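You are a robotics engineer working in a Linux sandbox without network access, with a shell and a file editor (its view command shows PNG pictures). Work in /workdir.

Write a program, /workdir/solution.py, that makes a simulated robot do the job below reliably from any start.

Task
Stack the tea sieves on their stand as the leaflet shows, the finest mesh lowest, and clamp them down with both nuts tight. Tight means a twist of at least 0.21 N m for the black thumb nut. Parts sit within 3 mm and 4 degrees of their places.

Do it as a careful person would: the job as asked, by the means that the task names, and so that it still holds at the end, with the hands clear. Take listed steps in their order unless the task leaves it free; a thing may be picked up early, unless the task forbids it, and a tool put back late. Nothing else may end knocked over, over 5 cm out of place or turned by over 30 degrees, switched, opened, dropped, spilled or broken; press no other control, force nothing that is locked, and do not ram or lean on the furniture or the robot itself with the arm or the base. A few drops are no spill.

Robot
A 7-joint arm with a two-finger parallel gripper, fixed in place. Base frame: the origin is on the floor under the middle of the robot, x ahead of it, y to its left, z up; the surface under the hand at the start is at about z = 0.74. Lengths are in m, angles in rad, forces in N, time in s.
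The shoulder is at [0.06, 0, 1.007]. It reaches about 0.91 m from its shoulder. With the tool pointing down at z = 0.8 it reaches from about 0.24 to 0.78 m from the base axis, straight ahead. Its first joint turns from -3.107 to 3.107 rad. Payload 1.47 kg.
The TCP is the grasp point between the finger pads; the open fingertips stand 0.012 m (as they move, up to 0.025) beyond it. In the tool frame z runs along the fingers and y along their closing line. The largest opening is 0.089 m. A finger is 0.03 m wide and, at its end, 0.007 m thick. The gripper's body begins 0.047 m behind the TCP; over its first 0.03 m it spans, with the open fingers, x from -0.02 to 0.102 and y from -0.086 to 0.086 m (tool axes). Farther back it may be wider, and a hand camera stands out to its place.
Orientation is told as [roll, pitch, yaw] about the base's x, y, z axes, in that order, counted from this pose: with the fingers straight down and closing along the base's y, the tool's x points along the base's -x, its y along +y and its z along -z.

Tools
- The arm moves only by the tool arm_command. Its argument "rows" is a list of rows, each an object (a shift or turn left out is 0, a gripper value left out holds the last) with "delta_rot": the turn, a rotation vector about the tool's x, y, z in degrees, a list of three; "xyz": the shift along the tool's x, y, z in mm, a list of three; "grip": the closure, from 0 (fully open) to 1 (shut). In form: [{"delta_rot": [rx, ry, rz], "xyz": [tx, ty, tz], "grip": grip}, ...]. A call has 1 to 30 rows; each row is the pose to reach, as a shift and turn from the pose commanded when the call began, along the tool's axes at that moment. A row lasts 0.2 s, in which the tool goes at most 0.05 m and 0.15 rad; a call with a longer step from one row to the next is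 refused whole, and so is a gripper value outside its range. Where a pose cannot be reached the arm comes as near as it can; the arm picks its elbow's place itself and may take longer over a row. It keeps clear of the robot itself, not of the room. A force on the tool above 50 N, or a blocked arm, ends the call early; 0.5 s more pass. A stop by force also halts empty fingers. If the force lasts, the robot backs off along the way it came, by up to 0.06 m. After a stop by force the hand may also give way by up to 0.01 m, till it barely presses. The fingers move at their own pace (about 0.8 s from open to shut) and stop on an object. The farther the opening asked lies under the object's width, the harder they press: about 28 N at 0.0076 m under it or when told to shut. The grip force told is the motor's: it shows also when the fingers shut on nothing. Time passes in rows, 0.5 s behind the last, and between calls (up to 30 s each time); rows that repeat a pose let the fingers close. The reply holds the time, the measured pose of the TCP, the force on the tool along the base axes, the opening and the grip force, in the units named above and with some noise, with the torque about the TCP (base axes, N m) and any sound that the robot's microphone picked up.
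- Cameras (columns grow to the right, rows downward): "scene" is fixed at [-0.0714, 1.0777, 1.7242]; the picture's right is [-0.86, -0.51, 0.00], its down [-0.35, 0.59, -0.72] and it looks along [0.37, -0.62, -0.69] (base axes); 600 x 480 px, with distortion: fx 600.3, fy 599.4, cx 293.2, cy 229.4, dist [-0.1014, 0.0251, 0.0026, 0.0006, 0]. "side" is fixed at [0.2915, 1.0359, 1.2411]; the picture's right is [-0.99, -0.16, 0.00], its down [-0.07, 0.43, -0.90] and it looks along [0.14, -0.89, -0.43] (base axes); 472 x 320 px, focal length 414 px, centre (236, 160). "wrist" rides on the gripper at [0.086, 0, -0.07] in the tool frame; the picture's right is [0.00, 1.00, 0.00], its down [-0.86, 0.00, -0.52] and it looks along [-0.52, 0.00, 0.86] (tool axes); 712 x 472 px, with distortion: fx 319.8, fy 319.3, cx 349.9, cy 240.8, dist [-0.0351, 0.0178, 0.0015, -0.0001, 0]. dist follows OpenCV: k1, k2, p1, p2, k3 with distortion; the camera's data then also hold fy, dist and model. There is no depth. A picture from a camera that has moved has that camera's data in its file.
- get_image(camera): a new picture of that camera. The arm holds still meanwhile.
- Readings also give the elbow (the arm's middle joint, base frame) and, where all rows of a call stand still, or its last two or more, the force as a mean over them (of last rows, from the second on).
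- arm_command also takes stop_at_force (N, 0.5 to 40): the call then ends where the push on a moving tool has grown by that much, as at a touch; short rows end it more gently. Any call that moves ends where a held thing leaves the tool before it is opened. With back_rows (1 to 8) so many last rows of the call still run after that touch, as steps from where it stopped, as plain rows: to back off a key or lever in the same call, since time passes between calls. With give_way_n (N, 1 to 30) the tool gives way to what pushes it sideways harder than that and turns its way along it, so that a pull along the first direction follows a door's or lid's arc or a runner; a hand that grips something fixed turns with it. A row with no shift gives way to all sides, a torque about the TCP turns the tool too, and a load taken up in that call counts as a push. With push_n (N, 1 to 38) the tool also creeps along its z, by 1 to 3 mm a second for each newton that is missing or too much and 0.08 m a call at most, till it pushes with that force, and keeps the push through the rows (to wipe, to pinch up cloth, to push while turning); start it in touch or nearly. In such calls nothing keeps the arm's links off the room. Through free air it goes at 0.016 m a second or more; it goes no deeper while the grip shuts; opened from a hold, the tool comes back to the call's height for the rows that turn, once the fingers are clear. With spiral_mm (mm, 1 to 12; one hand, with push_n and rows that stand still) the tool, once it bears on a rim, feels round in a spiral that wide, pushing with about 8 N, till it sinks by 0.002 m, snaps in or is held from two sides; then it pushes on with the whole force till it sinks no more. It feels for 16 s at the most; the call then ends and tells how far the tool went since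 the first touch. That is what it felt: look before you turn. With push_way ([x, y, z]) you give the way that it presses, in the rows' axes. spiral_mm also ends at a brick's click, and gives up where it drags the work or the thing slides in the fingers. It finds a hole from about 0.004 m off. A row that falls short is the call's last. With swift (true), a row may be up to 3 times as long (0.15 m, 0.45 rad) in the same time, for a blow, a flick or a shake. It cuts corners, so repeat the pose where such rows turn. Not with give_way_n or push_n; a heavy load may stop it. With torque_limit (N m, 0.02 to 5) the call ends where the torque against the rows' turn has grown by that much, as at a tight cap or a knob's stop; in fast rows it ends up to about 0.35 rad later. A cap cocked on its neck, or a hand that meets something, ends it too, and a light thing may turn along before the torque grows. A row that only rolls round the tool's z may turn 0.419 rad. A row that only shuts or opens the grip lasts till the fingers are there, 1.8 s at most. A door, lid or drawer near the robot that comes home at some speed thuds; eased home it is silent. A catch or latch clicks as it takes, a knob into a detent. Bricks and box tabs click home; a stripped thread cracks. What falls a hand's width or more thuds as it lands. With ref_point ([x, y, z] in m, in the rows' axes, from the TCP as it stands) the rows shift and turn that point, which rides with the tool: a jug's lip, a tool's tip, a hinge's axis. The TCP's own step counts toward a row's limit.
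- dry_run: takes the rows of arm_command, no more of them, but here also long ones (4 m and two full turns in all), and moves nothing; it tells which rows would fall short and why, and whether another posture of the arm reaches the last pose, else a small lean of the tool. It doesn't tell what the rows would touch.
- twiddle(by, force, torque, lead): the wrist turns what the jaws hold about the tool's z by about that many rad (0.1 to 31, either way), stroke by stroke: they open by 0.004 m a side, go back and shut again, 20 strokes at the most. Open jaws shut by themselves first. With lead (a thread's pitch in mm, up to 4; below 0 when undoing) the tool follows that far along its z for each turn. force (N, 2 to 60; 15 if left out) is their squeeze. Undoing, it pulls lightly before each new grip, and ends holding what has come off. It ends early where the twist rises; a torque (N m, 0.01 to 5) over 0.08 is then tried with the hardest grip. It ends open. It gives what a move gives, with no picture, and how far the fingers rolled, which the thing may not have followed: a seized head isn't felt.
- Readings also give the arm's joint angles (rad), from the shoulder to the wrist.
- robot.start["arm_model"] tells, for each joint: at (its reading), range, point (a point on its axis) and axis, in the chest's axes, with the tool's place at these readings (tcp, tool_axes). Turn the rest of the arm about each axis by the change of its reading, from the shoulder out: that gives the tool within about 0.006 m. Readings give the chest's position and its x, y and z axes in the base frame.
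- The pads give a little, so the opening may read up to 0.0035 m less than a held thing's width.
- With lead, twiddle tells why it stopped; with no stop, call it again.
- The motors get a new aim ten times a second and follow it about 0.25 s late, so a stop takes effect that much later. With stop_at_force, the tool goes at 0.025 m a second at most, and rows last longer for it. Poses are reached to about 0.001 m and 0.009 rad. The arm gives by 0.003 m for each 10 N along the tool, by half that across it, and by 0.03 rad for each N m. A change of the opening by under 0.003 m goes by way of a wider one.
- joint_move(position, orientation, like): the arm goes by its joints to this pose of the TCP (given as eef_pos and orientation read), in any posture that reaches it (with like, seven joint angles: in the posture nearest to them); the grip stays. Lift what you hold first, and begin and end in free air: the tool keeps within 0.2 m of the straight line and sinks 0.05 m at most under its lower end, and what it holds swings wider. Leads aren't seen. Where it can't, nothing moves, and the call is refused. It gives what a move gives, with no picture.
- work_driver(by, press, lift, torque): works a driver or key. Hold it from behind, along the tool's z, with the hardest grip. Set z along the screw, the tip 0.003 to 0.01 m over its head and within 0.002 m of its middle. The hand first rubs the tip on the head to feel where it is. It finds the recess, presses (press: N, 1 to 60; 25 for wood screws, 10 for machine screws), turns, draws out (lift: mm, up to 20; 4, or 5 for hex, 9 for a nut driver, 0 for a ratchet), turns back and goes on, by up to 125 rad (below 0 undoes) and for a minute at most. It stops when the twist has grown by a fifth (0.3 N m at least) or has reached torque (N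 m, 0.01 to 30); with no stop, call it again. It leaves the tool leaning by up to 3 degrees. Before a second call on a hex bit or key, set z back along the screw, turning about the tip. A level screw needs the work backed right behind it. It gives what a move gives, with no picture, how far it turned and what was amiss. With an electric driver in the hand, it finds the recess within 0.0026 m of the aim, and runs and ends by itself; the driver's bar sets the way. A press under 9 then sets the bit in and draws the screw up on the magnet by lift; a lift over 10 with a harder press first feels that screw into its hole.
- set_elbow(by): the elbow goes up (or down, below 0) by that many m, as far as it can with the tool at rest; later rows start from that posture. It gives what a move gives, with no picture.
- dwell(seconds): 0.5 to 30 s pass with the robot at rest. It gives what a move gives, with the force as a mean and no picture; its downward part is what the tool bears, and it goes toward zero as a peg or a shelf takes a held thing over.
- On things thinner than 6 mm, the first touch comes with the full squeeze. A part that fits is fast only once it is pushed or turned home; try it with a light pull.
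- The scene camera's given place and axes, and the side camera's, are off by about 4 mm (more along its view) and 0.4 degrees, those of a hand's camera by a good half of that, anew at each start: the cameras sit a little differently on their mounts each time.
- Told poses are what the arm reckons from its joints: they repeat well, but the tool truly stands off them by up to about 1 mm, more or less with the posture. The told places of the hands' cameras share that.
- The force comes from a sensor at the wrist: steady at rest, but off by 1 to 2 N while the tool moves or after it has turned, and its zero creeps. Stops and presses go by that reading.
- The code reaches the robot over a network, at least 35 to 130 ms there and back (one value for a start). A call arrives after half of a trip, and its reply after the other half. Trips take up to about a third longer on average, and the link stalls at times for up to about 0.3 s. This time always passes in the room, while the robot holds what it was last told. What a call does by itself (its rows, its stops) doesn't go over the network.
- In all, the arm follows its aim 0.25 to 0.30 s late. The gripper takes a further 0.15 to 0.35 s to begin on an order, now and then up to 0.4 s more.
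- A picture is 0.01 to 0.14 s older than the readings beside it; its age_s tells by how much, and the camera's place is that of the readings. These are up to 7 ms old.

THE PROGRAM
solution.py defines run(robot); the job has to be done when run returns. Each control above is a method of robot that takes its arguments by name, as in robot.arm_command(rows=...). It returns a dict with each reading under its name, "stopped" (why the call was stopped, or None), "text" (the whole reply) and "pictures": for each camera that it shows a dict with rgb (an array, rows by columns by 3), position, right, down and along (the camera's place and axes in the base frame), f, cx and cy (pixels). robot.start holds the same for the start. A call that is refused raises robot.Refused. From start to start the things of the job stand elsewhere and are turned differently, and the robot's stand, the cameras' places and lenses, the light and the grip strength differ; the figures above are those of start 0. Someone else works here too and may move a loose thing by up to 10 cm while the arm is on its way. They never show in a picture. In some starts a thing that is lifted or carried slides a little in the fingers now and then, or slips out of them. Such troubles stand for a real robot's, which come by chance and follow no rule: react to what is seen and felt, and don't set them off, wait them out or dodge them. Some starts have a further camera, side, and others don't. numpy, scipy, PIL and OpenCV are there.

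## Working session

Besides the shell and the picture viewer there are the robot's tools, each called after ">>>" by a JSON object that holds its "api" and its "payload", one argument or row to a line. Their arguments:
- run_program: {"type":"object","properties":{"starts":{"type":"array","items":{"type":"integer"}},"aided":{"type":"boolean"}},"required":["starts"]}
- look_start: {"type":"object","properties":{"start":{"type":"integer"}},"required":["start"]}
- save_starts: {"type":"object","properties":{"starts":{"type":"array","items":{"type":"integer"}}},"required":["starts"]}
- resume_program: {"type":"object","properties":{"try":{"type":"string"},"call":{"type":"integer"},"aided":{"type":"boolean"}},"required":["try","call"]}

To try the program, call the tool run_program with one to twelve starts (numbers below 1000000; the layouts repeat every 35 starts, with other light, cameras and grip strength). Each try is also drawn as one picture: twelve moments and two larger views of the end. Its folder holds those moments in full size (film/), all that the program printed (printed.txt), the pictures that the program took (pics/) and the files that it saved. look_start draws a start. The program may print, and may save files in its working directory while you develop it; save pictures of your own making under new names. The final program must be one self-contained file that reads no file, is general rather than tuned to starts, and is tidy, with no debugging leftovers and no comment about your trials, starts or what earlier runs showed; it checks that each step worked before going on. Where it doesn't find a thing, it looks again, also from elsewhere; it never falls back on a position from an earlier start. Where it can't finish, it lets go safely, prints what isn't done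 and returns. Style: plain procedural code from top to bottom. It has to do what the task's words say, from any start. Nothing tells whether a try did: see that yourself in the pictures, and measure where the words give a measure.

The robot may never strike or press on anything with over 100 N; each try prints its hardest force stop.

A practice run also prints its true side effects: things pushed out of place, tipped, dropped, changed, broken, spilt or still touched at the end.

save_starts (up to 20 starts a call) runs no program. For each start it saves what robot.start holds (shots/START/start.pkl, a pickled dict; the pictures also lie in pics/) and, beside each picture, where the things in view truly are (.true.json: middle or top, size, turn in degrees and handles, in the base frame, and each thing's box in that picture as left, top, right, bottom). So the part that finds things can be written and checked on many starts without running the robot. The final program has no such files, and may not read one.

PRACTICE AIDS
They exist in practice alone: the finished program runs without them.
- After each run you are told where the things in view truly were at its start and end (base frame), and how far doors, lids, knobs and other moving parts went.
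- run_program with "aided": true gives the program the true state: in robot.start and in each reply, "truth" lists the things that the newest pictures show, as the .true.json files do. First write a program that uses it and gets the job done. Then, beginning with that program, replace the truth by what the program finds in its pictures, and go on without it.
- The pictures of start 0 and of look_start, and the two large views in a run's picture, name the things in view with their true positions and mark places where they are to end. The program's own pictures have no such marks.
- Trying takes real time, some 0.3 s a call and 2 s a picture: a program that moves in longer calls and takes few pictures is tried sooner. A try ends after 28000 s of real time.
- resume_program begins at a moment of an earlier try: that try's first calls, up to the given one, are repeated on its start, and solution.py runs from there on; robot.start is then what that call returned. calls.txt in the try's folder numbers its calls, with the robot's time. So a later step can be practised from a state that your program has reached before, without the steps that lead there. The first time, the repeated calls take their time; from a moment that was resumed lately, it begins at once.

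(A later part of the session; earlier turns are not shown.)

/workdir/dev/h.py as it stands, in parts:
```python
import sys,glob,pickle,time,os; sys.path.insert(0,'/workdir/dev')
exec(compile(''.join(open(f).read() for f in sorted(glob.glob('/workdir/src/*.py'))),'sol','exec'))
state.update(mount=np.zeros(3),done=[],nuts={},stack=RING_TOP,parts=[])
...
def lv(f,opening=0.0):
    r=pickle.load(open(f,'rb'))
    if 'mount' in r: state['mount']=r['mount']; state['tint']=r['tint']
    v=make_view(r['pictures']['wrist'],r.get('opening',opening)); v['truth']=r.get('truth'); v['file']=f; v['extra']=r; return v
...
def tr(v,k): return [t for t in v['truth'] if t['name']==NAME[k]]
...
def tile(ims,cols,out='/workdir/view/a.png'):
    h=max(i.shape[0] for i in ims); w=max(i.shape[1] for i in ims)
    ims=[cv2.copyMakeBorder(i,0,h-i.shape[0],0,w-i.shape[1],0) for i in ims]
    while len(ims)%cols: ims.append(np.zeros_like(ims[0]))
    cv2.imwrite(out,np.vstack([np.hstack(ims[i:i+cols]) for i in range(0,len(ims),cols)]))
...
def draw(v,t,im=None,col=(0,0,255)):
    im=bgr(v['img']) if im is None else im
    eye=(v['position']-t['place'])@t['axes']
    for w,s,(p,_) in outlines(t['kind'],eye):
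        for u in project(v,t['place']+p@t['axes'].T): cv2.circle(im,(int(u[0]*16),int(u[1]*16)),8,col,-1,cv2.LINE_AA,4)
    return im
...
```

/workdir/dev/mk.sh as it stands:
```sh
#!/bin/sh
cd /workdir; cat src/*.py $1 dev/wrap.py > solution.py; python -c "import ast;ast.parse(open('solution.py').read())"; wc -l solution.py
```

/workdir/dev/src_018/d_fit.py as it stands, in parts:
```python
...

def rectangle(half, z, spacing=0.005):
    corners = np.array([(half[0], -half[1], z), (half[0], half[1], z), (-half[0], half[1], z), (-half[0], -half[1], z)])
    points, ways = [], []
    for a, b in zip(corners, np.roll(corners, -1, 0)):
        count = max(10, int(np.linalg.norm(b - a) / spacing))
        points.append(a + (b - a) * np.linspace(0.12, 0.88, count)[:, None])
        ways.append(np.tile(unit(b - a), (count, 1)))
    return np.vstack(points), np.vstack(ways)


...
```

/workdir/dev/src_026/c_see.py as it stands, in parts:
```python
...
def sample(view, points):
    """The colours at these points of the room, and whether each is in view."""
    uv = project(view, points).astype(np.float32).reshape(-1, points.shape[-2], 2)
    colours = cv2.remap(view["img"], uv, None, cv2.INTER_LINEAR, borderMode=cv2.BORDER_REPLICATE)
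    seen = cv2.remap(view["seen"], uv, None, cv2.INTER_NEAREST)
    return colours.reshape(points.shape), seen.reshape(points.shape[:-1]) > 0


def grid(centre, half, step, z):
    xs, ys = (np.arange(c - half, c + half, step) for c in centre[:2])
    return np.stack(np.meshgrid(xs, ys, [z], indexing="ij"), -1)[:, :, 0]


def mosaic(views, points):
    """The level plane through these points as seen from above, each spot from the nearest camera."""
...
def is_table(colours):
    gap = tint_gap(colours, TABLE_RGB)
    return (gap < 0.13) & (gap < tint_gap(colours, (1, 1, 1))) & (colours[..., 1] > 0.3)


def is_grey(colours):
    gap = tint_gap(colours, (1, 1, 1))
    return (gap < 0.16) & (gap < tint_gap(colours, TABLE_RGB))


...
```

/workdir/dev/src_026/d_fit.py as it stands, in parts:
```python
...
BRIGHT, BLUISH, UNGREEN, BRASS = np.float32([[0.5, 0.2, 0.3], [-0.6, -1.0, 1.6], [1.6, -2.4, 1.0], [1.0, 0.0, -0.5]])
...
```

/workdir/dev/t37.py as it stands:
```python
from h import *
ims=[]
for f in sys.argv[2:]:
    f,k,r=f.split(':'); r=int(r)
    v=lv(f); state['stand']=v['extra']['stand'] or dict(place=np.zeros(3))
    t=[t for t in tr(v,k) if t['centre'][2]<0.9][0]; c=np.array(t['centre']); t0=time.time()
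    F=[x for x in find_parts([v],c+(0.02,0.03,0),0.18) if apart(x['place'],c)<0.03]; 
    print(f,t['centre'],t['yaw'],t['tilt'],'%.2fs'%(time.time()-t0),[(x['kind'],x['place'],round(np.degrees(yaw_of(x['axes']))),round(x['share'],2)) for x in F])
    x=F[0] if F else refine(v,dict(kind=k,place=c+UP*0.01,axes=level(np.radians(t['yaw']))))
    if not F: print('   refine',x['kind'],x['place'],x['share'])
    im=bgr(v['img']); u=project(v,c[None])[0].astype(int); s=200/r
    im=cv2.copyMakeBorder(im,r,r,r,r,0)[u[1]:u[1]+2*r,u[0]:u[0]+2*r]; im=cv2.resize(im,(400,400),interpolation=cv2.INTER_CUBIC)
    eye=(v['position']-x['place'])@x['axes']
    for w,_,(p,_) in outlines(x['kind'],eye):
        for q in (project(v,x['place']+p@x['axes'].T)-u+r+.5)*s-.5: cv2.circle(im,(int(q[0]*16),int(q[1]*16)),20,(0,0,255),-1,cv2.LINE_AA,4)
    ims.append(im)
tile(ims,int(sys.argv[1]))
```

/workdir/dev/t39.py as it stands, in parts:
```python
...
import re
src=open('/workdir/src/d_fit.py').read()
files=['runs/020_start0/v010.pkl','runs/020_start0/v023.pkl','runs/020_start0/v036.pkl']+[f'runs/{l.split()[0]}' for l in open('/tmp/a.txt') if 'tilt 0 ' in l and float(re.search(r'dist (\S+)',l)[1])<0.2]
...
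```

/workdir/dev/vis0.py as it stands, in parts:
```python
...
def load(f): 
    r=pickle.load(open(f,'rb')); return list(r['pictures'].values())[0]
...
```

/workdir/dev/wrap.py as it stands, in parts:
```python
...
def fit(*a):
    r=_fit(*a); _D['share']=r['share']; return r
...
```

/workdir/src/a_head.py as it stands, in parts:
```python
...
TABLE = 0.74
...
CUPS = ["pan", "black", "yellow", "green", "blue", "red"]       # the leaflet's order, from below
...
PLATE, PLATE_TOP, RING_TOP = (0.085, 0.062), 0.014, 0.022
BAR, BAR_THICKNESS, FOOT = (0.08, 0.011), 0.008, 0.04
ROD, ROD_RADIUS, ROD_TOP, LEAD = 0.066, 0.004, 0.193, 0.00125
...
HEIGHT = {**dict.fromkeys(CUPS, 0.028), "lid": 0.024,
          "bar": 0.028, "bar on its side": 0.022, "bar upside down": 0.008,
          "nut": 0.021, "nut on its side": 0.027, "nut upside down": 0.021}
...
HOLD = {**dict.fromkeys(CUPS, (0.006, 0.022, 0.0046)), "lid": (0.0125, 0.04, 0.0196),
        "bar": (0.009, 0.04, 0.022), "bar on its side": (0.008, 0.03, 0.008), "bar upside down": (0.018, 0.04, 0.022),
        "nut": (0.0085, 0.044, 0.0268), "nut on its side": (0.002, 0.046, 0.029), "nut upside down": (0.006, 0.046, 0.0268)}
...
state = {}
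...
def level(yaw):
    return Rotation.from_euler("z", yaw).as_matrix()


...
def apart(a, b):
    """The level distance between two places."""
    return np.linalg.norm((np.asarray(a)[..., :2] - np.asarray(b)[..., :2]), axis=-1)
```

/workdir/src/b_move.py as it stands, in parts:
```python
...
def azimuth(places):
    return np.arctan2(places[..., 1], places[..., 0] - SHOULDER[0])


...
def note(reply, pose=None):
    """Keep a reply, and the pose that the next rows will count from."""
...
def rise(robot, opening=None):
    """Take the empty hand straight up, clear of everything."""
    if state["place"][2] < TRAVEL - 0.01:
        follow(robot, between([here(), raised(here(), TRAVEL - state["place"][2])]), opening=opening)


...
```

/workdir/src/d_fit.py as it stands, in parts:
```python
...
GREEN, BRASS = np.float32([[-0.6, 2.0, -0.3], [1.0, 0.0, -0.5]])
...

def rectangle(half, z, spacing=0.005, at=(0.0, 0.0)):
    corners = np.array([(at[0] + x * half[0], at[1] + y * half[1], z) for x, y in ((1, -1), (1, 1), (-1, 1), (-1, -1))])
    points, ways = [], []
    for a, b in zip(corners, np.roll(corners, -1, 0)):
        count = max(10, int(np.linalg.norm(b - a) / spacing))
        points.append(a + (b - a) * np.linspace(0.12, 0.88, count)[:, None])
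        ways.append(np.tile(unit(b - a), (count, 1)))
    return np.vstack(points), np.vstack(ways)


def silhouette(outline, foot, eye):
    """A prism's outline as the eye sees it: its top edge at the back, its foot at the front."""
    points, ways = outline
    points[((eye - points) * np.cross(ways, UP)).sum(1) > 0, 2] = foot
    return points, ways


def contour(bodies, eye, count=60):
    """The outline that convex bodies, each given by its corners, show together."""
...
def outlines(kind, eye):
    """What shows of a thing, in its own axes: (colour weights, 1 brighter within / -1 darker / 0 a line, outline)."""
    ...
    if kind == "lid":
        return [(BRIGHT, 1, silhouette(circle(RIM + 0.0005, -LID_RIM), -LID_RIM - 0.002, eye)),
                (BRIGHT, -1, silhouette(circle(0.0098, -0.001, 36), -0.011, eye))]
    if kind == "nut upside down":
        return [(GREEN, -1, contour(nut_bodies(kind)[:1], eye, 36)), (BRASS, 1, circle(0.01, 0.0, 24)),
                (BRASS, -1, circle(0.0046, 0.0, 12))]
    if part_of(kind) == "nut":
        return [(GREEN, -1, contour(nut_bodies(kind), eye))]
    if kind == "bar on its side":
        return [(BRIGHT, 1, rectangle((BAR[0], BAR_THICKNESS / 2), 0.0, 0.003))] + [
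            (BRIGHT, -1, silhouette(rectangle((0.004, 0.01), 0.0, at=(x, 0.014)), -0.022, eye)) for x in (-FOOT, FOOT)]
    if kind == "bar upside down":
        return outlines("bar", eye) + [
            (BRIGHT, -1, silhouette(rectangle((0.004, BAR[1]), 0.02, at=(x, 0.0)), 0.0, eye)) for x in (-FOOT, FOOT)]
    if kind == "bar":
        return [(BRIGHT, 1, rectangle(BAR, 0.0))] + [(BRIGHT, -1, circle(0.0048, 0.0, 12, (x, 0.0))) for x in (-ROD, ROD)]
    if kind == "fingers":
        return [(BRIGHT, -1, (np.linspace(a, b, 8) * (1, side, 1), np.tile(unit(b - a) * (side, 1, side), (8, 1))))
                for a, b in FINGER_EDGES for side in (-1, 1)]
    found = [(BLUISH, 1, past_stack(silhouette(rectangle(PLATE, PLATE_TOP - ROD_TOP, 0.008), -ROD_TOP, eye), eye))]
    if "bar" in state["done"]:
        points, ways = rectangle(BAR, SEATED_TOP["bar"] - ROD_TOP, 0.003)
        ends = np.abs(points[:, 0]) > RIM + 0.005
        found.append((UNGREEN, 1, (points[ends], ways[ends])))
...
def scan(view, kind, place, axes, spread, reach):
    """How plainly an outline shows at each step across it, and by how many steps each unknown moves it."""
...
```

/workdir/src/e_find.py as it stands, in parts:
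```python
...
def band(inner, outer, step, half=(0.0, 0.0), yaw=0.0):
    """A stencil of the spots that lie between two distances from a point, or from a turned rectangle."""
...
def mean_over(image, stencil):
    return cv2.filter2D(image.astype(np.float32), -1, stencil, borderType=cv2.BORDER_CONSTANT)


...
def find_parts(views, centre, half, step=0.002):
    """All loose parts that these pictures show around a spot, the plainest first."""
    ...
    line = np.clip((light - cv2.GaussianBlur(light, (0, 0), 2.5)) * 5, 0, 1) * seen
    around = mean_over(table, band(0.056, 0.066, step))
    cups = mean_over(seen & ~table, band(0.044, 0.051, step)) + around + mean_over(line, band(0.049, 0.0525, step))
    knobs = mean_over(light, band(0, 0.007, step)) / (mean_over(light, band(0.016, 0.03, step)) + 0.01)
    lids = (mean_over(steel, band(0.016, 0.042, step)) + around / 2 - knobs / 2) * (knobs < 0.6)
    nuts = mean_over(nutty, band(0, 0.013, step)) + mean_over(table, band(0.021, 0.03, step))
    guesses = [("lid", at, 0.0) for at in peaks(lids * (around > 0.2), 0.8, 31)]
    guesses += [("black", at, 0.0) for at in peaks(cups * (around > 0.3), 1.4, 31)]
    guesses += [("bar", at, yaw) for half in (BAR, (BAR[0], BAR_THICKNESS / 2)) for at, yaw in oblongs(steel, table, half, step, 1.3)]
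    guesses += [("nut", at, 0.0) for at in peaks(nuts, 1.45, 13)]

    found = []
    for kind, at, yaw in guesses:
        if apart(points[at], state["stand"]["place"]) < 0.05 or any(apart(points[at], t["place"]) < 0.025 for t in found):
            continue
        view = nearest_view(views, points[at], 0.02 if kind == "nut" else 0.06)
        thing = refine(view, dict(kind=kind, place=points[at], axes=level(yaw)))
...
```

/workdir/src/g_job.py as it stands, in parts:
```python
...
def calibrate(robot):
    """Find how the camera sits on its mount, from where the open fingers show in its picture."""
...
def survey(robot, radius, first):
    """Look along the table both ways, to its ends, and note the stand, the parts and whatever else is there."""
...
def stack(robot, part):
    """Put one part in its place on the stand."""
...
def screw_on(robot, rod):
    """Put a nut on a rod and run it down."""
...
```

```bash
cd /workdir; mkdir -p /tmp/old && sed 's#/workdir/src/#/workdir/dev/src_018/#' dev/h.py > /tmp/old/h.py && cp dev/t7.py /tmp/old/ && (timeout 550 python /tmp/old/t7.py) ; grep -l '"tilt": 90\|tilt=90' runs/018_start*/printed.txt; python dev/t37.py 3 runs/018_start6/v1{66,68,70,72,74,76}.pkl:bar:120 2>&1 | tail -8; ls runs/018_start6/*.pkl | tail -12
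```

```text
1 0.97 stand 0.98 [-2.  1.] -1 0.7 2.6 []
7 0.90 stand 0.90 [-3.  1.] 0 0.7 2.1 []
   h bar ['MISS bar']
8 1.00 stand 0.90 [-2. -0.] 0 0.6 2.2 []
9 1.00 stand 0.95 [-1.  1.] 0 0.6 2.2 []
12 0.90 stand 0.68 [1. 0.] 0 1.0 3.7 []
   h bar ['MISS bar']
16 0.96 stand 0.73 [-3. -0.] 0 0.6 2.7 ['blue d5.5 s0.78 t8']
18 0.97 stand 0.79 [-2.  1.] 0 0.7 3.1 []
19 0.99 stand 0.93 [-2.  0.] 0 1.0 3.9 []
22 0.99 stand 0.97 [-0. -1.] 0 1.0 3.3 []
28 0.99 stand 0.91 [-1.  0.] 0 0.9 4.9 []
30 1.00 stand 0.81 [2. 2.] 0 1.1 3.5 ['WRONG yellow->pan']
31 1.00 stand 0.94 [-0.  0.] 0 1.2 3.5 ['WRONG red->black']
pan [ 0.56 -0.13] [0.45 0.73]
black [ 0.31 -0.09] [0.67 0.69]
green [ 0.44 -0.04] [0.58 0.6 ]
blue [ 0.22 -0.23] [0.69 0.83]
lid [ 0.01 -0.15] [0.5  0.57]
bar [ 0.57 -0.71] [0.59 0.8 ]
nut [ 0.34 -0.27] [0.51 0.67]
runs/018_start6/printed.txt
runs/018_start6/v176.pkl [0.263, 0.344, 0.751] -67.0 90 0.57s []
   refine bar upside down [0.2526 0.353  0.748 ] 0.0
Traceback (most recent call last):
  File "/workdir/dev/t37.py", line 12, in <module>
    im=cv2.copyMakeBorder(im,r,r,r,r,0)[u[1]:u[1]+2*r,u[0]:u[0]+2*r]; im=cv2.resize(im,(400,400),interpolation=cv2.INTER_CUBIC)
                                                                         ~~~~~~~~~~^^^^^^^^^^^^^^^^^^^^^^^^^^^^^^^^^^^^^^^^^^^^
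cv2.error: OpenCV(4.12.0) /io/opencv/modules/imgproc/src/resize.cpp:4208: error: (-215:Assertion failed) !ssize.empty() in function 'resize'

runs/018_start6/v168.pkl
runs/018_start6/v170.pkl
runs/018_start6/v172.pkl
runs/018_start6/v174.pkl
runs/018_start6/v176.pkl
runs/018_start6/v178.pkl
runs/018_start6/v180.pkl
runs/018_start6/v182.pkl
runs/018_start6/v184.pkl
runs/018_start6/v186.pkl
runs/018_start6/v188.pkl
runs/018_start6/v190.pkl
```

```bash
cd /workdir; cat > dev/t41.py <<'EOF'
from h import *
for f in sys.argv[1:]:
    v=lv(f); state['stand']=v['extra']['stand']
    T=[t for t in tr(v,'bar') if t['centre'][2]<0.9]
    if not T: continue
    t=T[0]; c=np.array(t['centre'])
    if not sample(v,c[None])[1][0]: continue
    step=0.002; points=grid(c,0.14,step,TABLE+0.025); image,seen=mosaic([v],points); soft=cv2.GaussianBlur(image,(0,0),0.7)
    table,grey,light=is_table(soft)&seen,is_grey(soft)&seen,soft@BRIGHT; steel=grey&(light>0.85)
    sc=[max((mean_over(steel,band(-1,-0.001,step,half,yaw))+mean_over(table,band(0.003,0.012,step,half,yaw)))[55:85,55:85].max() for yaw in np.arange(0,np.pi,np.pi/30)) for half in (BAR,(BAR[0],0.004))]
    F=[x for x in find_parts([v],c,0.18) if apart(x['place'],c)<0.03]
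    print(f[5:],t['tilt'],'dist %.2f'%np.linalg.norm(v['position']-c),'elev %.0f'%np.degrees(np.arctan2(v['position'][2]-c[2],apart(v['position'],c))),np.round(sc,2),[(x['kind'],round(x['share'],2)) for x in F])
EOF
python dev/t41.py runs/018_start6/v1{6,7,8,9}*.pkl runs/018_start14/v{18,19,20,21}?.pkl runs/019_start14/v0*.pkl
```

```text
018_start6/v168.pkl 90 dist 0.48 elev 67 [1.56 1.89] [('bar on its side', 0.88)]
018_start6/v170.pkl 90 dist 0.55 elev 53 [1.49 1.87] [('bar on its side', 0.87)]
018_start6/v172.pkl 90 dist 0.47 elev 69 [1.56 1.95] [('bar on its side', 0.56)]
018_start6/v174.pkl 90 dist 0.53 elev 56 [1.15 1.39] []
018_start6/v180.pkl 90 dist 0.44 elev 87 [1.55 1.94] [('bar on its side', 0.88)]
018_start6/v186.pkl 90 dist 0.47 elev 72 [1.56 1.91] []
018_start14/v188.pkl 180 dist 0.41 elev 81 [1.8  1.45] [('bar upside down', 0.85)]Traceback (most recent call last):
  File "/workdir/dev/t41.py", line 3, in <module>
    v=lv(f); state['stand']=v['extra']['stand']
  File "/workdir/dev/h.py", line 6, in lv
    r=pickle.load(open(f,'rb'))
                  ~~~~^^^^^^^^
FileNotFoundError: [Errno 2] No such file or directory: 'runs/018_start14/v19?.pkl'
```

```bash
cd /workdir; sed -i 's/for half in (BAR, (BAR\[0\], BAR_THICKNESS \/ 2)) for at, yaw in oblongs(steel, table, half, step, 1.3)\]/for half, least in ((BAR, 1.3), ((BAR[0], BAR_THICKNESS \/ 2), 1.65))\n                for at, yaw in oblongs(steel, table, half, step, least)]/' src/e_find.py; python dev/t37.py 3 runs/018_start6/v1{68,72,74,80,86}.pkl:bar:70 2>&1 | tail -12
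```

```text
runs/018_start6/v168.pkl [0.263, 0.344, 0.751] -67.0 90 1.35s [('bar on its side', array([0.2682, 0.3484, 0.762 ]), 113, 0.88)]
runs/018_start6/v172.pkl [0.263, 0.344, 0.751] -67.0 90 1.00s [('bar on its side', array([0.2696, 0.35  , 0.762 ]), 113, 0.56)]
runs/018_start6/v174.pkl [0.263, 0.344, 0.751] -67.0 90 0.85s []
   refine bar on its side [0.269  0.3505 0.762 ] 0.6050420168067226
runs/018_start6/v180.pkl [0.263, 0.344, 0.751] -67.0 90 0.87s [('bar on its side', array([0.2689, 0.349 , 0.762 ]), 113, 0.88)]
runs/018_start6/v186.pkl [0.263, 0.344, 0.751] -67.0 90 1.44s []
   refine bar on its side [0.2699 0.3508 0.762 ] 0.5
```

View /workdir/view/a.png

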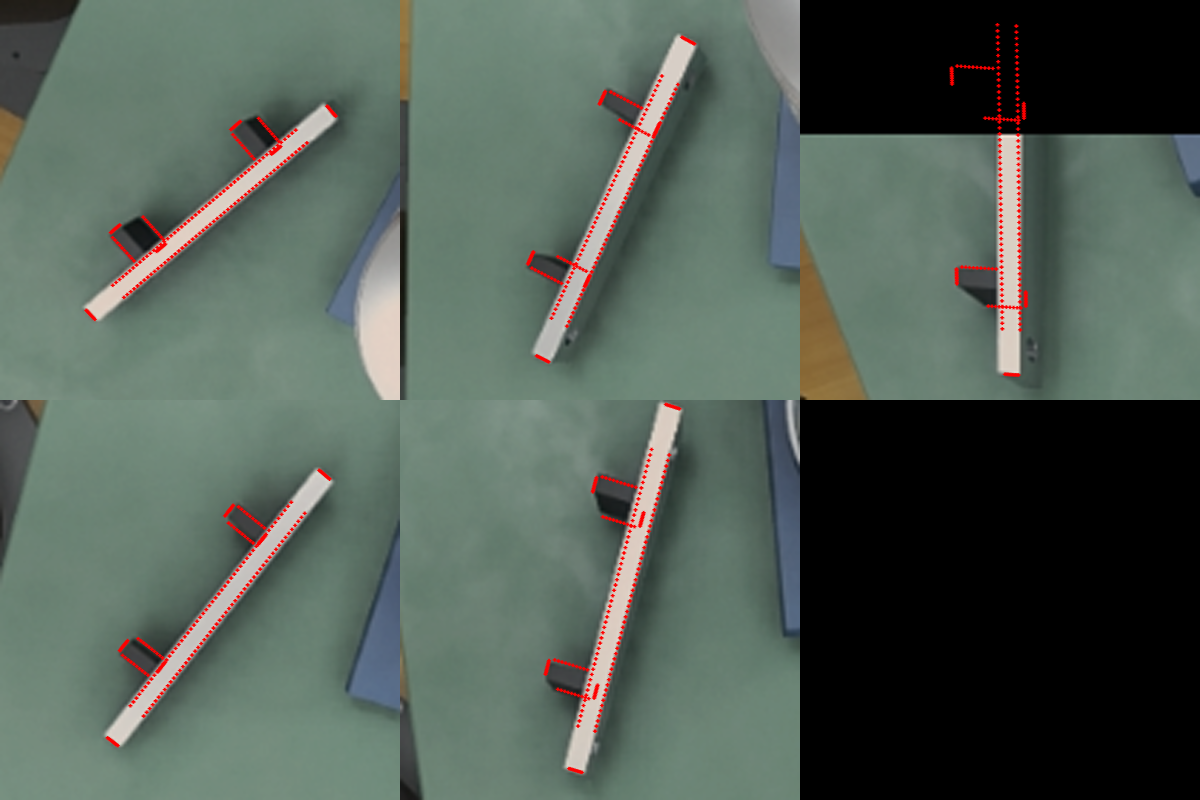

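```bash
cd /workdir; cat > dev/t42.py <<'EOF'
from h import *
for n in (166,168,172,180,186):
    v=lv(f'runs/018_start6/v{n}.pkl'); c=np.array([0.263,0.344,0.762]); A=level(np.radians(113))
    ys=np.arange(-0.024,0.02,0.001)
    for x in (0.0,0.04):
        P=c+np.array([[(x+dx,y,0) for y in ys] for dx in np.linspace(-.002,.002,5)])@A.T
        print(n,x,((v['position']-c)@A).round(2),' '.join('%3d'%(q*10) for q in (sample(v,P)[0]@BRIGHT).mean(0)))
print(' '*30,' '.join('%3d'%(y*1000) for y in ys.round(3)))
EOF
python dev/t42.py; grep -o '"name": "clamp bar"[^}]*' shots/1/pics/*wrist*.true.json | head -2; cat shots/1/pics/*scene*.true.json | python -c "import json,sys; d=json.load(sys.stdin); print([t for t in (d if isinstance(d,list) else d['things']) if 'bar' in t['name'] or 'nut' in t['name']])"
```

```text
166 0.0 [0.08 0.09 0.4 ]   2   2   2   2   2   2   2   2   2   2   2   2   2   2   2   2   2   2   2   2   2   2   2   2   2   3   3   2   2   2   3   3   3   3   3   3   3   3   3   2   2   3   3   4
166 0.04 [0.08 0.09 0.4 ]   7   7   7   7   7   7   6   6   6   6   6   6   9  12  13  13  13  13  13  13  13  13  10   5   4   4   4   4   4   4   4   4   4   4   4   4   4   4   4   4   4   3   4   4
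168 0.0 [ 0.19 -0.03  0.43]   7   7   7   7   6   6   6   6   6   5   5   5   7  12  15  16  16  16  16  16  16  15  13   9   6   6   6   6   6   6   6   6   7   7   7   7   7   7   7   7   7   7   7   7
168 0.04 [ 0.19 -0.03  0.43]   7   7   7   6   6   6   6   6   5   5   5   5   8  13  15  15  15  15  15  15  15  15  12   7   5   5   5   5   5   5   5   5   5   5   5   5   5   5   5   5   6   6   7   7
172 0.0 [ 0.02 -0.17  0.43]   5   4   4   4   4   5   5   5   5   5   5   8  12  15  15  15  15  15  15  15  15  12   8   6   6   7   7   7   7   7   7   7   7   7   7   7   7   7   7   7   7   8   8   8
172 0.04 [ 0.02 -0.17  0.43]   4   4   4   4   4   5   5   5   5   5   5   9  14  15  16  16  16  16  16  16  15  11   6   4   4   4   4   4   5   5   5   5   5   5   5   5   5   6   6   7   8   8   8   8
180 0.0 [ 0.03 -0.01  0.43]   7   6   6   6   6   5   5   5   5   5   5   7  11  14  15  14  14  14  14  15  14  13   8   6   5   6   6   6   6   6   6   7   7   7   7   7   7   7   7   7   7   7   7   7
180 0.04 [ 0.03 -0.01  0.43]   7   6   6   6   6   5   5   5   5   4   5   7  12  15  15  14  14  14  15  15  15  12   7   4   4   4   4   4   4   4   4   4   4   4   5   5   5   5   5   6   7   7   7   7
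186 0.0 [-0.12 -0.08  0.43]   5   5   4   4   4   4   4   4   5   5   7  12  15  16  16  16  16  16  16  15  14   9   7   7   7   7   7   7   7   7   7   7   7   7   7   7   7   7   7   7   7   7   7   7
186 0.04 [-0.12 -0.08  0.43]   5   4   4   4   4   4   4   4   5   5   8  12  15  16  16  16  16  16  16  15  13   7   3   3   3   3   3   3   3   3   3   3   3   3   3   3   3   4   6   8   8   8   8   8
                               -24 -23 -22 -21 -20 -19 -18 -17 -16 -15 -14 -13 -12 -11 -10  -9  -8  -7  -6  -5  -4  -3  -2  -1   0   1   2   3   4   5   6   7   8   9  10  11  12  13  14  15  16  17  18  19
"name": "clamp bar", "centre": [0.347, 0.252, 0.754], "size": [0.16, 0.022, 0.028], "yaw": 154.0, "tilt": 0, "foot_top_z": [0.74, 0.768], "box": [227, 286, 268, 366]
[{'name': 'clamp bar', 'centre': [0.347, 0.252, 0.754], 'size': [0.16, 0.022, 0.028], 'yaw': 154.0, 'tilt': 0, 'foot_top_z': [0.74, 0.768], 'box': [236, 264, 288, 287]}, {'name': 'black thumb nut', 'centre': [0.449, 0.112, 0.75], 'size': [0.031, 0.027, 0.021], 'yaw': -34.0, 'tilt': 0, 'foot_top_z': [0.74, 0.761], 'box': [293, 307, 305, 318]}, {'name': 'black thumb nut', 'centre': [0.501, 0.032, 0.75], 'size': [0.031, 0.027, 0.021], 'yaw': -151.0, 'tilt': 0, 'foot_top_z': [0.74, 0.761], 'box': [313, 330, 325, 340]}]
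```

```bash
cd /workdir; python - <<'EOF'
p='src/a_head.py'; s=open(p).read()
s=s.replace('(0.08, 0.011), 0.008, 0.04','(0.08, 0.011), 0.01, 0.04').replace('"bar upside down": 0.008,','"bar upside down": 0.01,').replace('"bar upside down": (0.018, 0.04','"bar upside down": (0.016, 0.04')
open(p,'w').write(s)
p='src/d_fit.py'; s=open(p).read()
i=s.index('    if kind == "bar on its side":'); j=s.index('    if kind == "bar":')
s=s[:i]+'''    if kind == "bar on its side":
        feet = [contour([box((x - 0.004, 0.005, -0.022), (x + 0.004, 0.023, 0.0))], eye, 36) for x in (-FOOT, FOOT)]
        return [(BRIGHT, 1, rectangle((BAR[0], BAR_THICKNESS / 2), 0.0))] + [
            (GREEN, -1, (points[points[:, 1] > 0.013], ways[points[:, 1] > 0.013])) for points, ways in feet]
    if kind == "bar upside down":
        return outlines("bar", eye) + [
            (BRIGHT, -1, contour([box((x - 0.004, -BAR[1], 0.0), (x + 0.004, BAR[1], 0.018))], eye, 36)) for x in (-FOOT, FOOT)]
'''+s[j:]
s=s.replace('''def rectangle(half, z, spacing=0.005, at=(0.0, 0.0)):
    corners = np.array([(at[0] + x * half[0], at[1] + y * half[1], z) for''','''def rectangle(half, z, spacing=0.005):
    corners = np.array([(x * half[0], y * half[1], z) for''')
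s=s.replace('''def silhouette(''','''def box(low, high):
    return np.stack(np.meshgrid(*zip(low, high)), -1).reshape(8, 3)


def silhouette(''')
open(p,'w').write(s)
EOF
python dev/t37.py 4 runs/018_start6/v1{68,72,74,80,86}.pkl:bar:70 runs/018_start14/v188.pkl:bar:80 runs/019_start14/v0{02,11}.pkl:bar:200 2>&1 | tail -14
```

```text
runs/018_start6/v168.pkl [0.263, 0.344, 0.751] -67.0 90 1.23s [('bar on its side', array([0.2681, 0.3483, 0.762 ]), 113, 0.99)]
runs/018_start6/v172.pkl [0.263, 0.344, 0.751] -67.0 90 0.71s [('bar on its side', array([0.2689, 0.3498, 0.762 ]), 113, 0.98)]
runs/018_start6/v174.pkl [0.263, 0.344, 0.751] -67.0 90 0.86s []
   refine bar on its side [0.269  0.3504 0.762 ] 0.9859154929577465
runs/018_start6/v180.pkl [0.263, 0.344, 0.751] -67.0 90 0.74s [('bar on its side', array([0.2688, 0.3491, 0.762 ]), 113, 0.96)]
runs/018_start6/v186.pkl [0.263, 0.344, 0.751] -67.0 90 1.14s [('bar on its side', array([0.2694, 0.3504, 0.762 ]), 113, 0.91)]
runs/018_start14/v188.pkl [0.412, -0.087, 0.754] -34.0 180 0.63s [('bar upside down', array([ 0.4129, -0.0859,  0.75  ]), 146, 0.9)]
Traceback (most recent call last):
  File "/workdir/dev/t37.py", line 5, in <module>
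    v=lv(f); state['stand']=v['extra']['stand'] or dict(place=np.zeros(3))
  File "/workdir/dev/h.py", line 6, in lv
    r=pickle.load(open(f,'rb'))
                  ~~~~^^^^^^^^
FileNotFoundError: [Errno 2] No such file or directory: 'runs/019_start14/v002.pkl'
```

View /workdir/view/a.png

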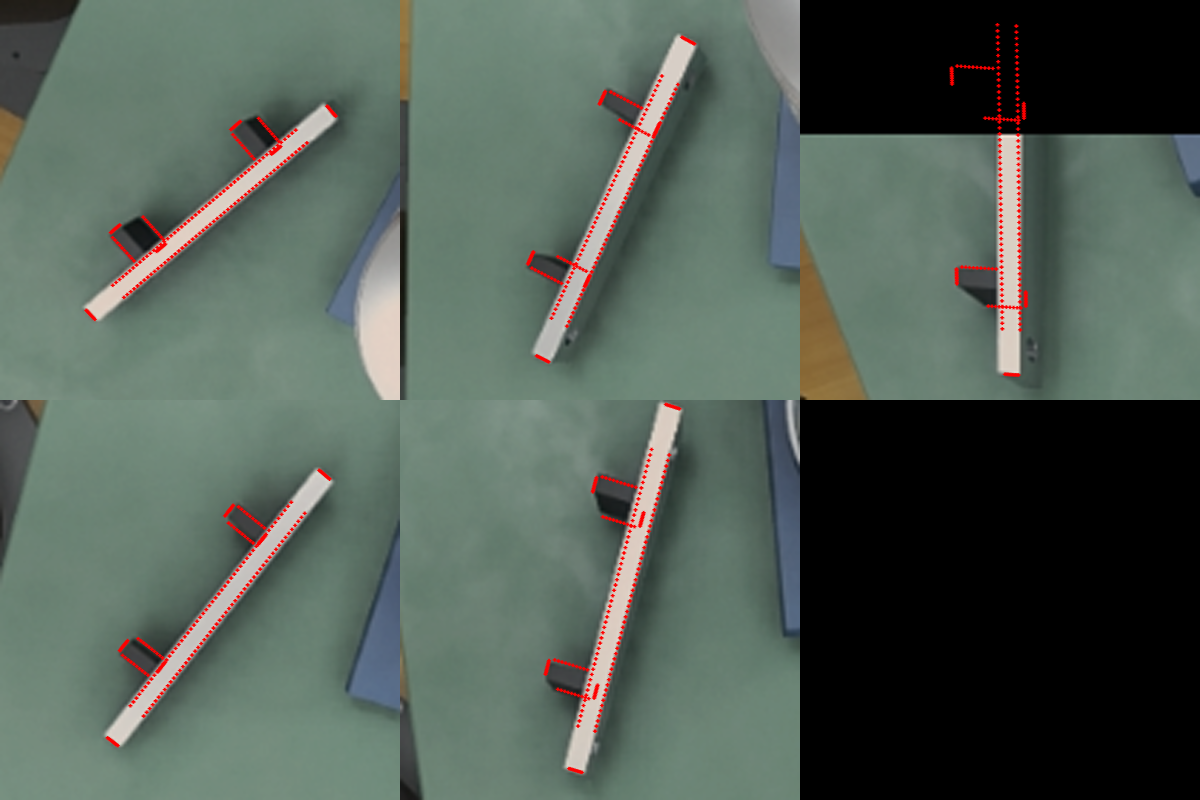

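```bash
cd /workdir; timeout 550 python dev/t7.py | head -16; cat > dev/exp5.py <<'EOF'

def run(robot):
    state.clear()
    state.update(mount=np.zeros(3), parts=[], done=list(DONE), nuts={}, stack=0.16, gauged=False)
    note(robot.start)
    calibrate(robot)
    survey(robot, 0.55, azimuth(state["place"]))
    if "bar" not in DONE:
        print("RESULT", stack(robot, "bar"))
    else:
        print("RESULT", screw_on(robot, ROD_NO))
    rise(robot)
DONE = CUPS + ["lid"]
EOF
dev/mk.sh dev/exp5.py; sed -n '160,168p' runs/018_start6/calls.txt | cut -c1-150
```

```text
1 0.97 stand 0.98 [-1.  0.] -1 1.0 9.0 []
7 0.90 stand 0.90 [-3.  0.] 0 1.0 9.4 []
   h bar ['MISS bar']
8 1.00 stand 0.90 [-2. -0.] 0 1.1 8.7 []
9 1.00 stand 0.95 [-1.  1.] 0 1.2 7.8 []
12 0.89 stand 0.68 [1. 0.] 0 1.1 9.3 ['FALSE bar on its side [0.98 0.03] 0.57']
   h bar ['MISS bar']
16 0.96 stand 0.71 [-3. -1.] 0 1.1 10.4 ['blue d5.6 s0.78 t8']
18 0.97 stand 0.77 [-2.  1.] 0 1.1 8.3 []
   h green ['FALSE bar on its side [ 0.71 -0.13] 0.62']
19 0.99 stand 0.93 [-1.  0.] 0 1.0 7.5 []
22 0.99 stand 0.97 [-0. -1.] 0 0.8 5.0 []
28 0.99 stand 0.93 [-1. -0.] 0 0.6 6.1 []
30 1.00 stand 0.81 [2. 2.] 0 1.0 7.7 ['WRONG yellow->pan']
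31 1.00 stand 0.95 [-0. -0.] 0 0.9 6.9 ['WRONG red->black']
pan [ 0.24 -0.12] [0.45 0.73]
1388 solution.py
160 237.3 s arm_command
161 239.0 s arm_command
162 240.2 s arm_command
163 241.9 s arm_command
164 243.3 s arm_command
165 248.6 s joint_move
166 248.7 s get_image
167 251.1 s joint_move
168 251.3 s get_image
```

>>> {"api": "resume_program", "payload": {
  "try": "runs/018_start6",
  "call": 166,
  "aided": true
}}

```text
start 6: the program ran to its end; ended at 335 s after 45 calls; force stops 0; side effects: none; picture: runs/026_start6/film.png
truly, at the start (base frame, m): sieve stand middle [0.32, 0.487, 0.836], turned -45.0 degrees; sieve pan middle [0.45, 0.359, 0.754], turned -47.0 degrees; black test sieve middle [0.083, 0.542, 0.754], turned -75.0 degrees; yellow test sieve middle [0.384, 0.15, 0.754], turned 175.0 degrees; green test sieve middle [0.125, 0.776, 0.754], turned -98.0 degrees; blue test sieve middle [0.523, 0.516, 0.754], turned -101.0 degrees; red test sieve middle [0.23, 0.679, 0.754], turned 131.0 degrees; sieve lid middle [-0.031, 0.659, 0.752], turned -72.0 degrees; clamp bar middle [0.26, 0.289, 0.754], turned -78.0 degrees; black thumb nut middle [0.581, 0.282, 0.75], turned 17.0 degrees; black thumb nut middle [0.519, 0.266, 0.75], turned 30.0 degrees
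truly, at the end (base frame, m): sieve stand middle [0.32, 0.487, 0.836], turned -45.0 degrees; sieve pan middle [0.32, 0.487, 0.77], turned -18.0 degrees; black test sieve middle [0.32, 0.486, 0.792], turned -120.0 degrees; yellow test sieve middle [0.321, 0.486, 0.814], turned -126.0 degrees; green test sieve middle [0.321, 0.486, 0.836], turned -143.0 degrees; blue test sieve middle [0.32, 0.487, 0.858], turned -102.0 degrees; red test sieve middle [0.32, 0.488, 0.88], turned 116.0 degrees; sieve lid middle [0.32, 0.489, 0.9], turned -102.0 degrees; clamp bar middle [0.263, 0.344, 0.751], turned -67.0 degrees; black thumb nut middle [0.581, 0.282, 0.75], turned 17.0 degrees; black thumb nut middle [0.519, 0.266, 0.75], turned 30.0 degrees
```

```bash
cd /workdir; grep -v '^ *$' runs/026_start6/printed.txt | cut -c1-260 | tail -50
```

```text
> stack  bar
  > gauge_stand 
    #16 t=276.1 joint 0  pos=[0.2885 0.4916 1.0601] w=0.0000 F=[-0.3 -0.1 -0.5] Mz=0.010 j7=1.222  
    #17 t=277.4 arm_c 3  pos=[0.2885 0.4911 0.9842] w=0.0000 F=[-0.3  0.1 -0.5] Mz=0.010 j7=1.223  
    #18 image
    #19 t=283.8 arm_c 28  pos=[0.3488 0.4866 0.985 ] w=0.0000 F=[1.  0.3 1.1] Mz=-0.010 j7=-1.951  
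    #20 image
  < gauge_stand True <stand [0.3207 0.4871 0.933 ] yaw=135.0 tilt=0.0 sh=0.68> TRUE [[0.32, 0.487, 0.836] yaw=-45.0 tilt=0] cpu=0.3
  > pick_up  bar 0
    < make_plan <plan bar on its side pinch=[-0.04   0.023  1.571] grasp=[ 0.2629  0.3025  0.77   -2.56  ] end=[ 0.6088  0.1113  0.812  -1.5708] seat=False cost=0.61>  cpu=0.6
    #21 t=285.8 arm_c 2  pos=[0.3487 0.4862 1.0598] w=0.0000 F=[1.  0.7 0.8] Mz=-0.010 j7=-1.957  
    #22 t=287.4 joint 0  pos=[0.2815 0.31   1.0603] w=0.0000 F=[1.  0.7 1.2] Mz=-0.010 j7=-2.562  
    #23 t=289.3 arm_c 6  pos=[0.2812 0.3102 0.8301] w=0.0300 F=[1.1 0.8 1.4] Mz=0.000 j7=-2.564  
    #24 image
    < recognise <bar on its side [0.2712 0.3479 0.762 ] yaw=-67.3 tilt=0.0 sh=0.81> TRUE [[0.263, 0.344, 0.751] yaw=-67.0 tilt=90] STAND [[0.32, 0.487, 0.836] yaw=-45.0 tilt=0] cpu=0.1
    < make_plan <plan bar on its side pinch=[0.04  0.023 1.571] grasp=[0.3078 0.3199 0.77   0.5153] end=[ 0.6088  0.1113  0.812  -1.5708] seat=False cost=0.62>  cpu=0.5
    #25 t=291.7 arm_c 5  pos=[0.2807 0.3102 1.0592] w=0.0300 F=[1.4 0.2 1.8] Mz=-0.010 j7=-2.571  
    #26 t=296.0 joint 0  pos=[0.2894 0.3122 1.0596] w=0.0300 F=[ 0.  -0.2 -0.5] Mz=0.010 j7=0.499  
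    #27 t=297.8 arm_c 6  pos=[0.2896 0.3122 0.8304] w=0.0300 F=[ 0.1 -0.2 -0.4] Mz=0.020 j7=0.504  
    #28 image
    < recognise <bar on its side [0.2716 0.3475 0.762 ] yaw=112.7 tilt=0.0 sh=0.85> TRUE [[0.263, 0.344, 0.751] yaw=-67.0 tilt=90] STAND [[0.32, 0.487, 0.836] yaw=-45.0 tilt=0] cpu=0.2
    < make_plan <plan bar on its side pinch=[-0.04   0.023  1.571] grasp=[ 0.2658  0.3018  0.77   -2.5658] end=[ 0.6088  0.1113  0.812  -1.5708] seat=False cost=0.61>  cpu=0.5
    #29 t=300.5 arm_c 5  pos=[0.2895 0.312  1.0606] w=0.0300 F=[-0.2 -0.2 -0.6] Mz=0.010 j7=0.497  
    #30 t=304.8 joint 0  pos=[0.284  0.3098 1.0604] w=0.0300 F=[1.2 0.8 1.4] Mz=0.000 j7=-2.562  
    #31 t=306.7 arm_c 6  pos=[0.2836 0.3093 0.8301] w=0.0300 F=[1.3 0.6 1.2] Mz=0.000 j7=-2.564  
    #32 image
    < recognise <bar on its side [0.271  0.3477 0.762 ] yaw=-67.3 tilt=0.0 sh=0.82> TRUE [[0.263, 0.344, 0.751] yaw=-67.0 tilt=90] STAND [[0.32, 0.487, 0.836] yaw=-45.0 tilt=0] cpu=0.2
    < make_plan <plan bar on its side pinch=[0.04  0.023 1.571] grasp=[0.3076 0.3196 0.77   0.5159] end=[ 0.6088  0.1113  0.812  -1.5708] seat=False cost=0.62>  cpu=0.5
    #33 t=309.2 arm_c 5  pos=[0.2839 0.3088 1.0598] w=0.0300 F=[1.3 0.7 1.3] Mz=0.000 j7=-2.567  
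    #34 t=313.5 joint 0  pos=[0.2892 0.3121 1.0598] w=0.0300 F=[-0.2 -0.1 -0.6] Mz=0.020 j7=0.504  
    #35 t=315.3 arm_c 6  pos=[0.2895 0.3119 0.8296] w=0.0300 F=[-0.3 -0.2 -0.3] Mz=0.010 j7=0.51  
    #36 image
    < recognise <bar on its side [0.2717 0.3478 0.762 ] yaw=112.7 tilt=0.0 sh=0.85> TRUE [[0.263, 0.344, 0.751] yaw=-67.0 tilt=90] STAND [[0.32, 0.487, 0.836] yaw=-45.0 tilt=0] cpu=0.1
    < make_plan <plan bar on its side pinch=[-0.04   0.023  1.571] grasp=[ 0.2659  0.302   0.77   -2.5656] end=[ 0.6088  0.1113  0.812  -1.5708] seat=False cost=0.61>  cpu=0.5
    #37 t=317.8 arm_c 5  pos=[0.2886 0.3114 1.0595] w=0.0300 F=[ 0.2  0.2 -1.6] Mz=0.020 j7=0.503  
    #38 t=322.1 joint 0  pos=[0.2846 0.3092 1.0604] w=0.0300 F=[1.3 0.7 1.1] Mz=0.010 j7=-2.56  
    #39 t=323.9 arm_c 6  pos=[0.2844 0.3094 0.8296] w=0.0300 F=[1.2 0.8 1.3] Mz=0.000 j7=-2.567  
    #40 image
    < recognise <bar on its side [0.271  0.3475 0.762 ] yaw=-67.3 tilt=0.0 sh=0.82> TRUE [[0.263, 0.344, 0.751] yaw=-67.0 tilt=90] STAND [[0.32, 0.487, 0.836] yaw=-45.0 tilt=0] cpu=0.1
    < make_plan <plan bar on its side pinch=[0.04  0.023 1.571] grasp=[0.3077 0.3195 0.77   0.5159] end=[ 0.6088  0.1113  0.812  -1.5708] seat=False cost=0.62>  cpu=0.5
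    #41 t=326.5 arm_c 5  pos=[0.284  0.3096 1.0606] w=0.0300 F=[1.3 0.6 1.4] Mz=-0.010 j7=-2.566  
    #42 t=330.8 joint 0  pos=[0.2892 0.3114 1.0599] w=0.0300 F=[-0.1 -0.1 -0.4] Mz=0.010 j7=0.504  
    #43 t=332.6 arm_c 6  pos=[0.289  0.3117 0.83  ] w=0.0300 F=[-0.2 -0.1 -0.4] Mz=0.000 j7=0.508  
    #44 image
    < recognise <bar on its side [0.272  0.3477 0.762 ] yaw=112.7 tilt=0.0 sh=0.85> TRUE [[0.263, 0.344, 0.751] yaw=-67.0 tilt=90] STAND [[0.32, 0.487, 0.836] yaw=-45.0 tilt=0] cpu=0.1
  < pick_up None  cpu=4.3
< stack False  cpu=4.6
RESULT False
#45 t=334.7 arm_c 5  pos=[0.2887 0.3115 1.0597] w=0.0300 F=[-0.1 -0.3 -0.4] Mz=0.010 j7=0.503  
END clock 334.7
```

```bash
cd /workdir; cat > dev/t43.py <<'EOF'
from h import *
ims=[]
for f in ('runs/026_start6/v024.pkl','runs/026_start6/v028.pkl'):
    v=lv(f)
    for yaw in (113,-67):
        x=fit([v],dict(kind='bar on its side',place=np.array([0.27,0.348,0.762]),axes=level(np.radians(yaw))),(.005,.005,0,0,0,.08))
        a,_=scan(v,x['kind'],x['place'],x['axes'],np.zeros(6),10); print(f,yaw,x['share'],len(a)); print(a.argmax(1)-10)
        ims.append(draw(v,x))
tile(ims,2)
EOF
python dev/t43.py
```

```text
runs/026_start6/v024.pkl 113 0.7698412698412699 126
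[ 1  1  1  2  2  1  2  2  2  2 -2 -1  0 -1 -1 -1  0  0  0 -1  0  0  1  0 -1  0  0  0  0  0  0  0  0  0  0  0  0  0  0  0  0  0  3  3  3  3  3  3  3  3  3  3 -1 -1  0  0  0  0  0  0  0  0  0  0  0  0
  0  0  0  0  0  0  0 -1 -1  0  0  0  0  0  0  0  0 -4 -4 -2 -1 -2 -7 -8 -8 -8 -8 -1  0  0  0  7  7  7  7  7  8 -6 -3 -1  1  6  5  5  6  3  2  3  3  3  3  1 -1 -1 -2 -8 -8  6  8 10]
runs/026_start6/v024.pkl -67 0.8137254901960784 102
[  3   3   3   3   3   3   3   3   3   2  -1  -1   0   0   0   0   0   0   0   0   0   0   0   0   0   0   0   0   0   0   0  -1  -1  -1   0   0   0  -1   0   0   0   1   1   1   2   2   2   2   2
   2   2  -1  -1   0   0  -1   0   0   0   0  -1   0   0   1   0  -1   0   0   0   0   0   0   0   0   0   0   0   0   0   0   0   0   0  10 -10   8  10  -8  -9 -10 -10 -10  10  10 -10  -6  -6   0
  -7  -6  -5  -5]
runs/026_start6/v028.pkl 113 0.8543689320388349 103
[ 0  0  0  0  0  0  0  0  0  0 -1 -1  0  0 -1 -1 -1  0  0 -1 -1 -1  0  0  0 -1 -1  0  0  0 -1 -1  0  0  0  0  0  0 -1 -1 -1 -1  2  2  2  2  2  2  2  2  2  3  0  0  0  0  0  0  0 -1 -1 -1 -1 -1 -1 -1
 -1 -1 -1  0 -1 -1 -1 -1 -1 -1 -1  0 -1 -1 -1 -1 -1 -1 -6 -6 -6 -6 -6 -6 -6 -6 -6 -1 -5  5  5  5  5  1  1  1 -1]
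runs/026_start6/v028.pkl -67 0.6614173228346457 127
[  1   1   1   1   1   1   1   1   1   2   0   0   0   0  -1   0   0  -1  -1  -1  -1  -1  -1  -1  -1  -1  -1   0   0  -1  -1   0   0  -1   0   0   0  -1  -1  -1   0  -1   1   1   1   1   1   1   1
   1   1   1  -1  -1  -1  -1  -1  -1  -1   0   0  -1  -1  -1   0   0  -1  -1  -1   0   0   0  -1   0   0   0   0   0   0   0   0  -1  -1   0   6   9  -7  -7  10   5  -6 -10  -9   2  -8 -10 -10  -4
  -3  -6   8  -7  -7   7  10  10  10   9  10  10  10   8   8   6  10  10  10  -1  -9   6   5 -10 -10  -7  -6  -6  -1]
```

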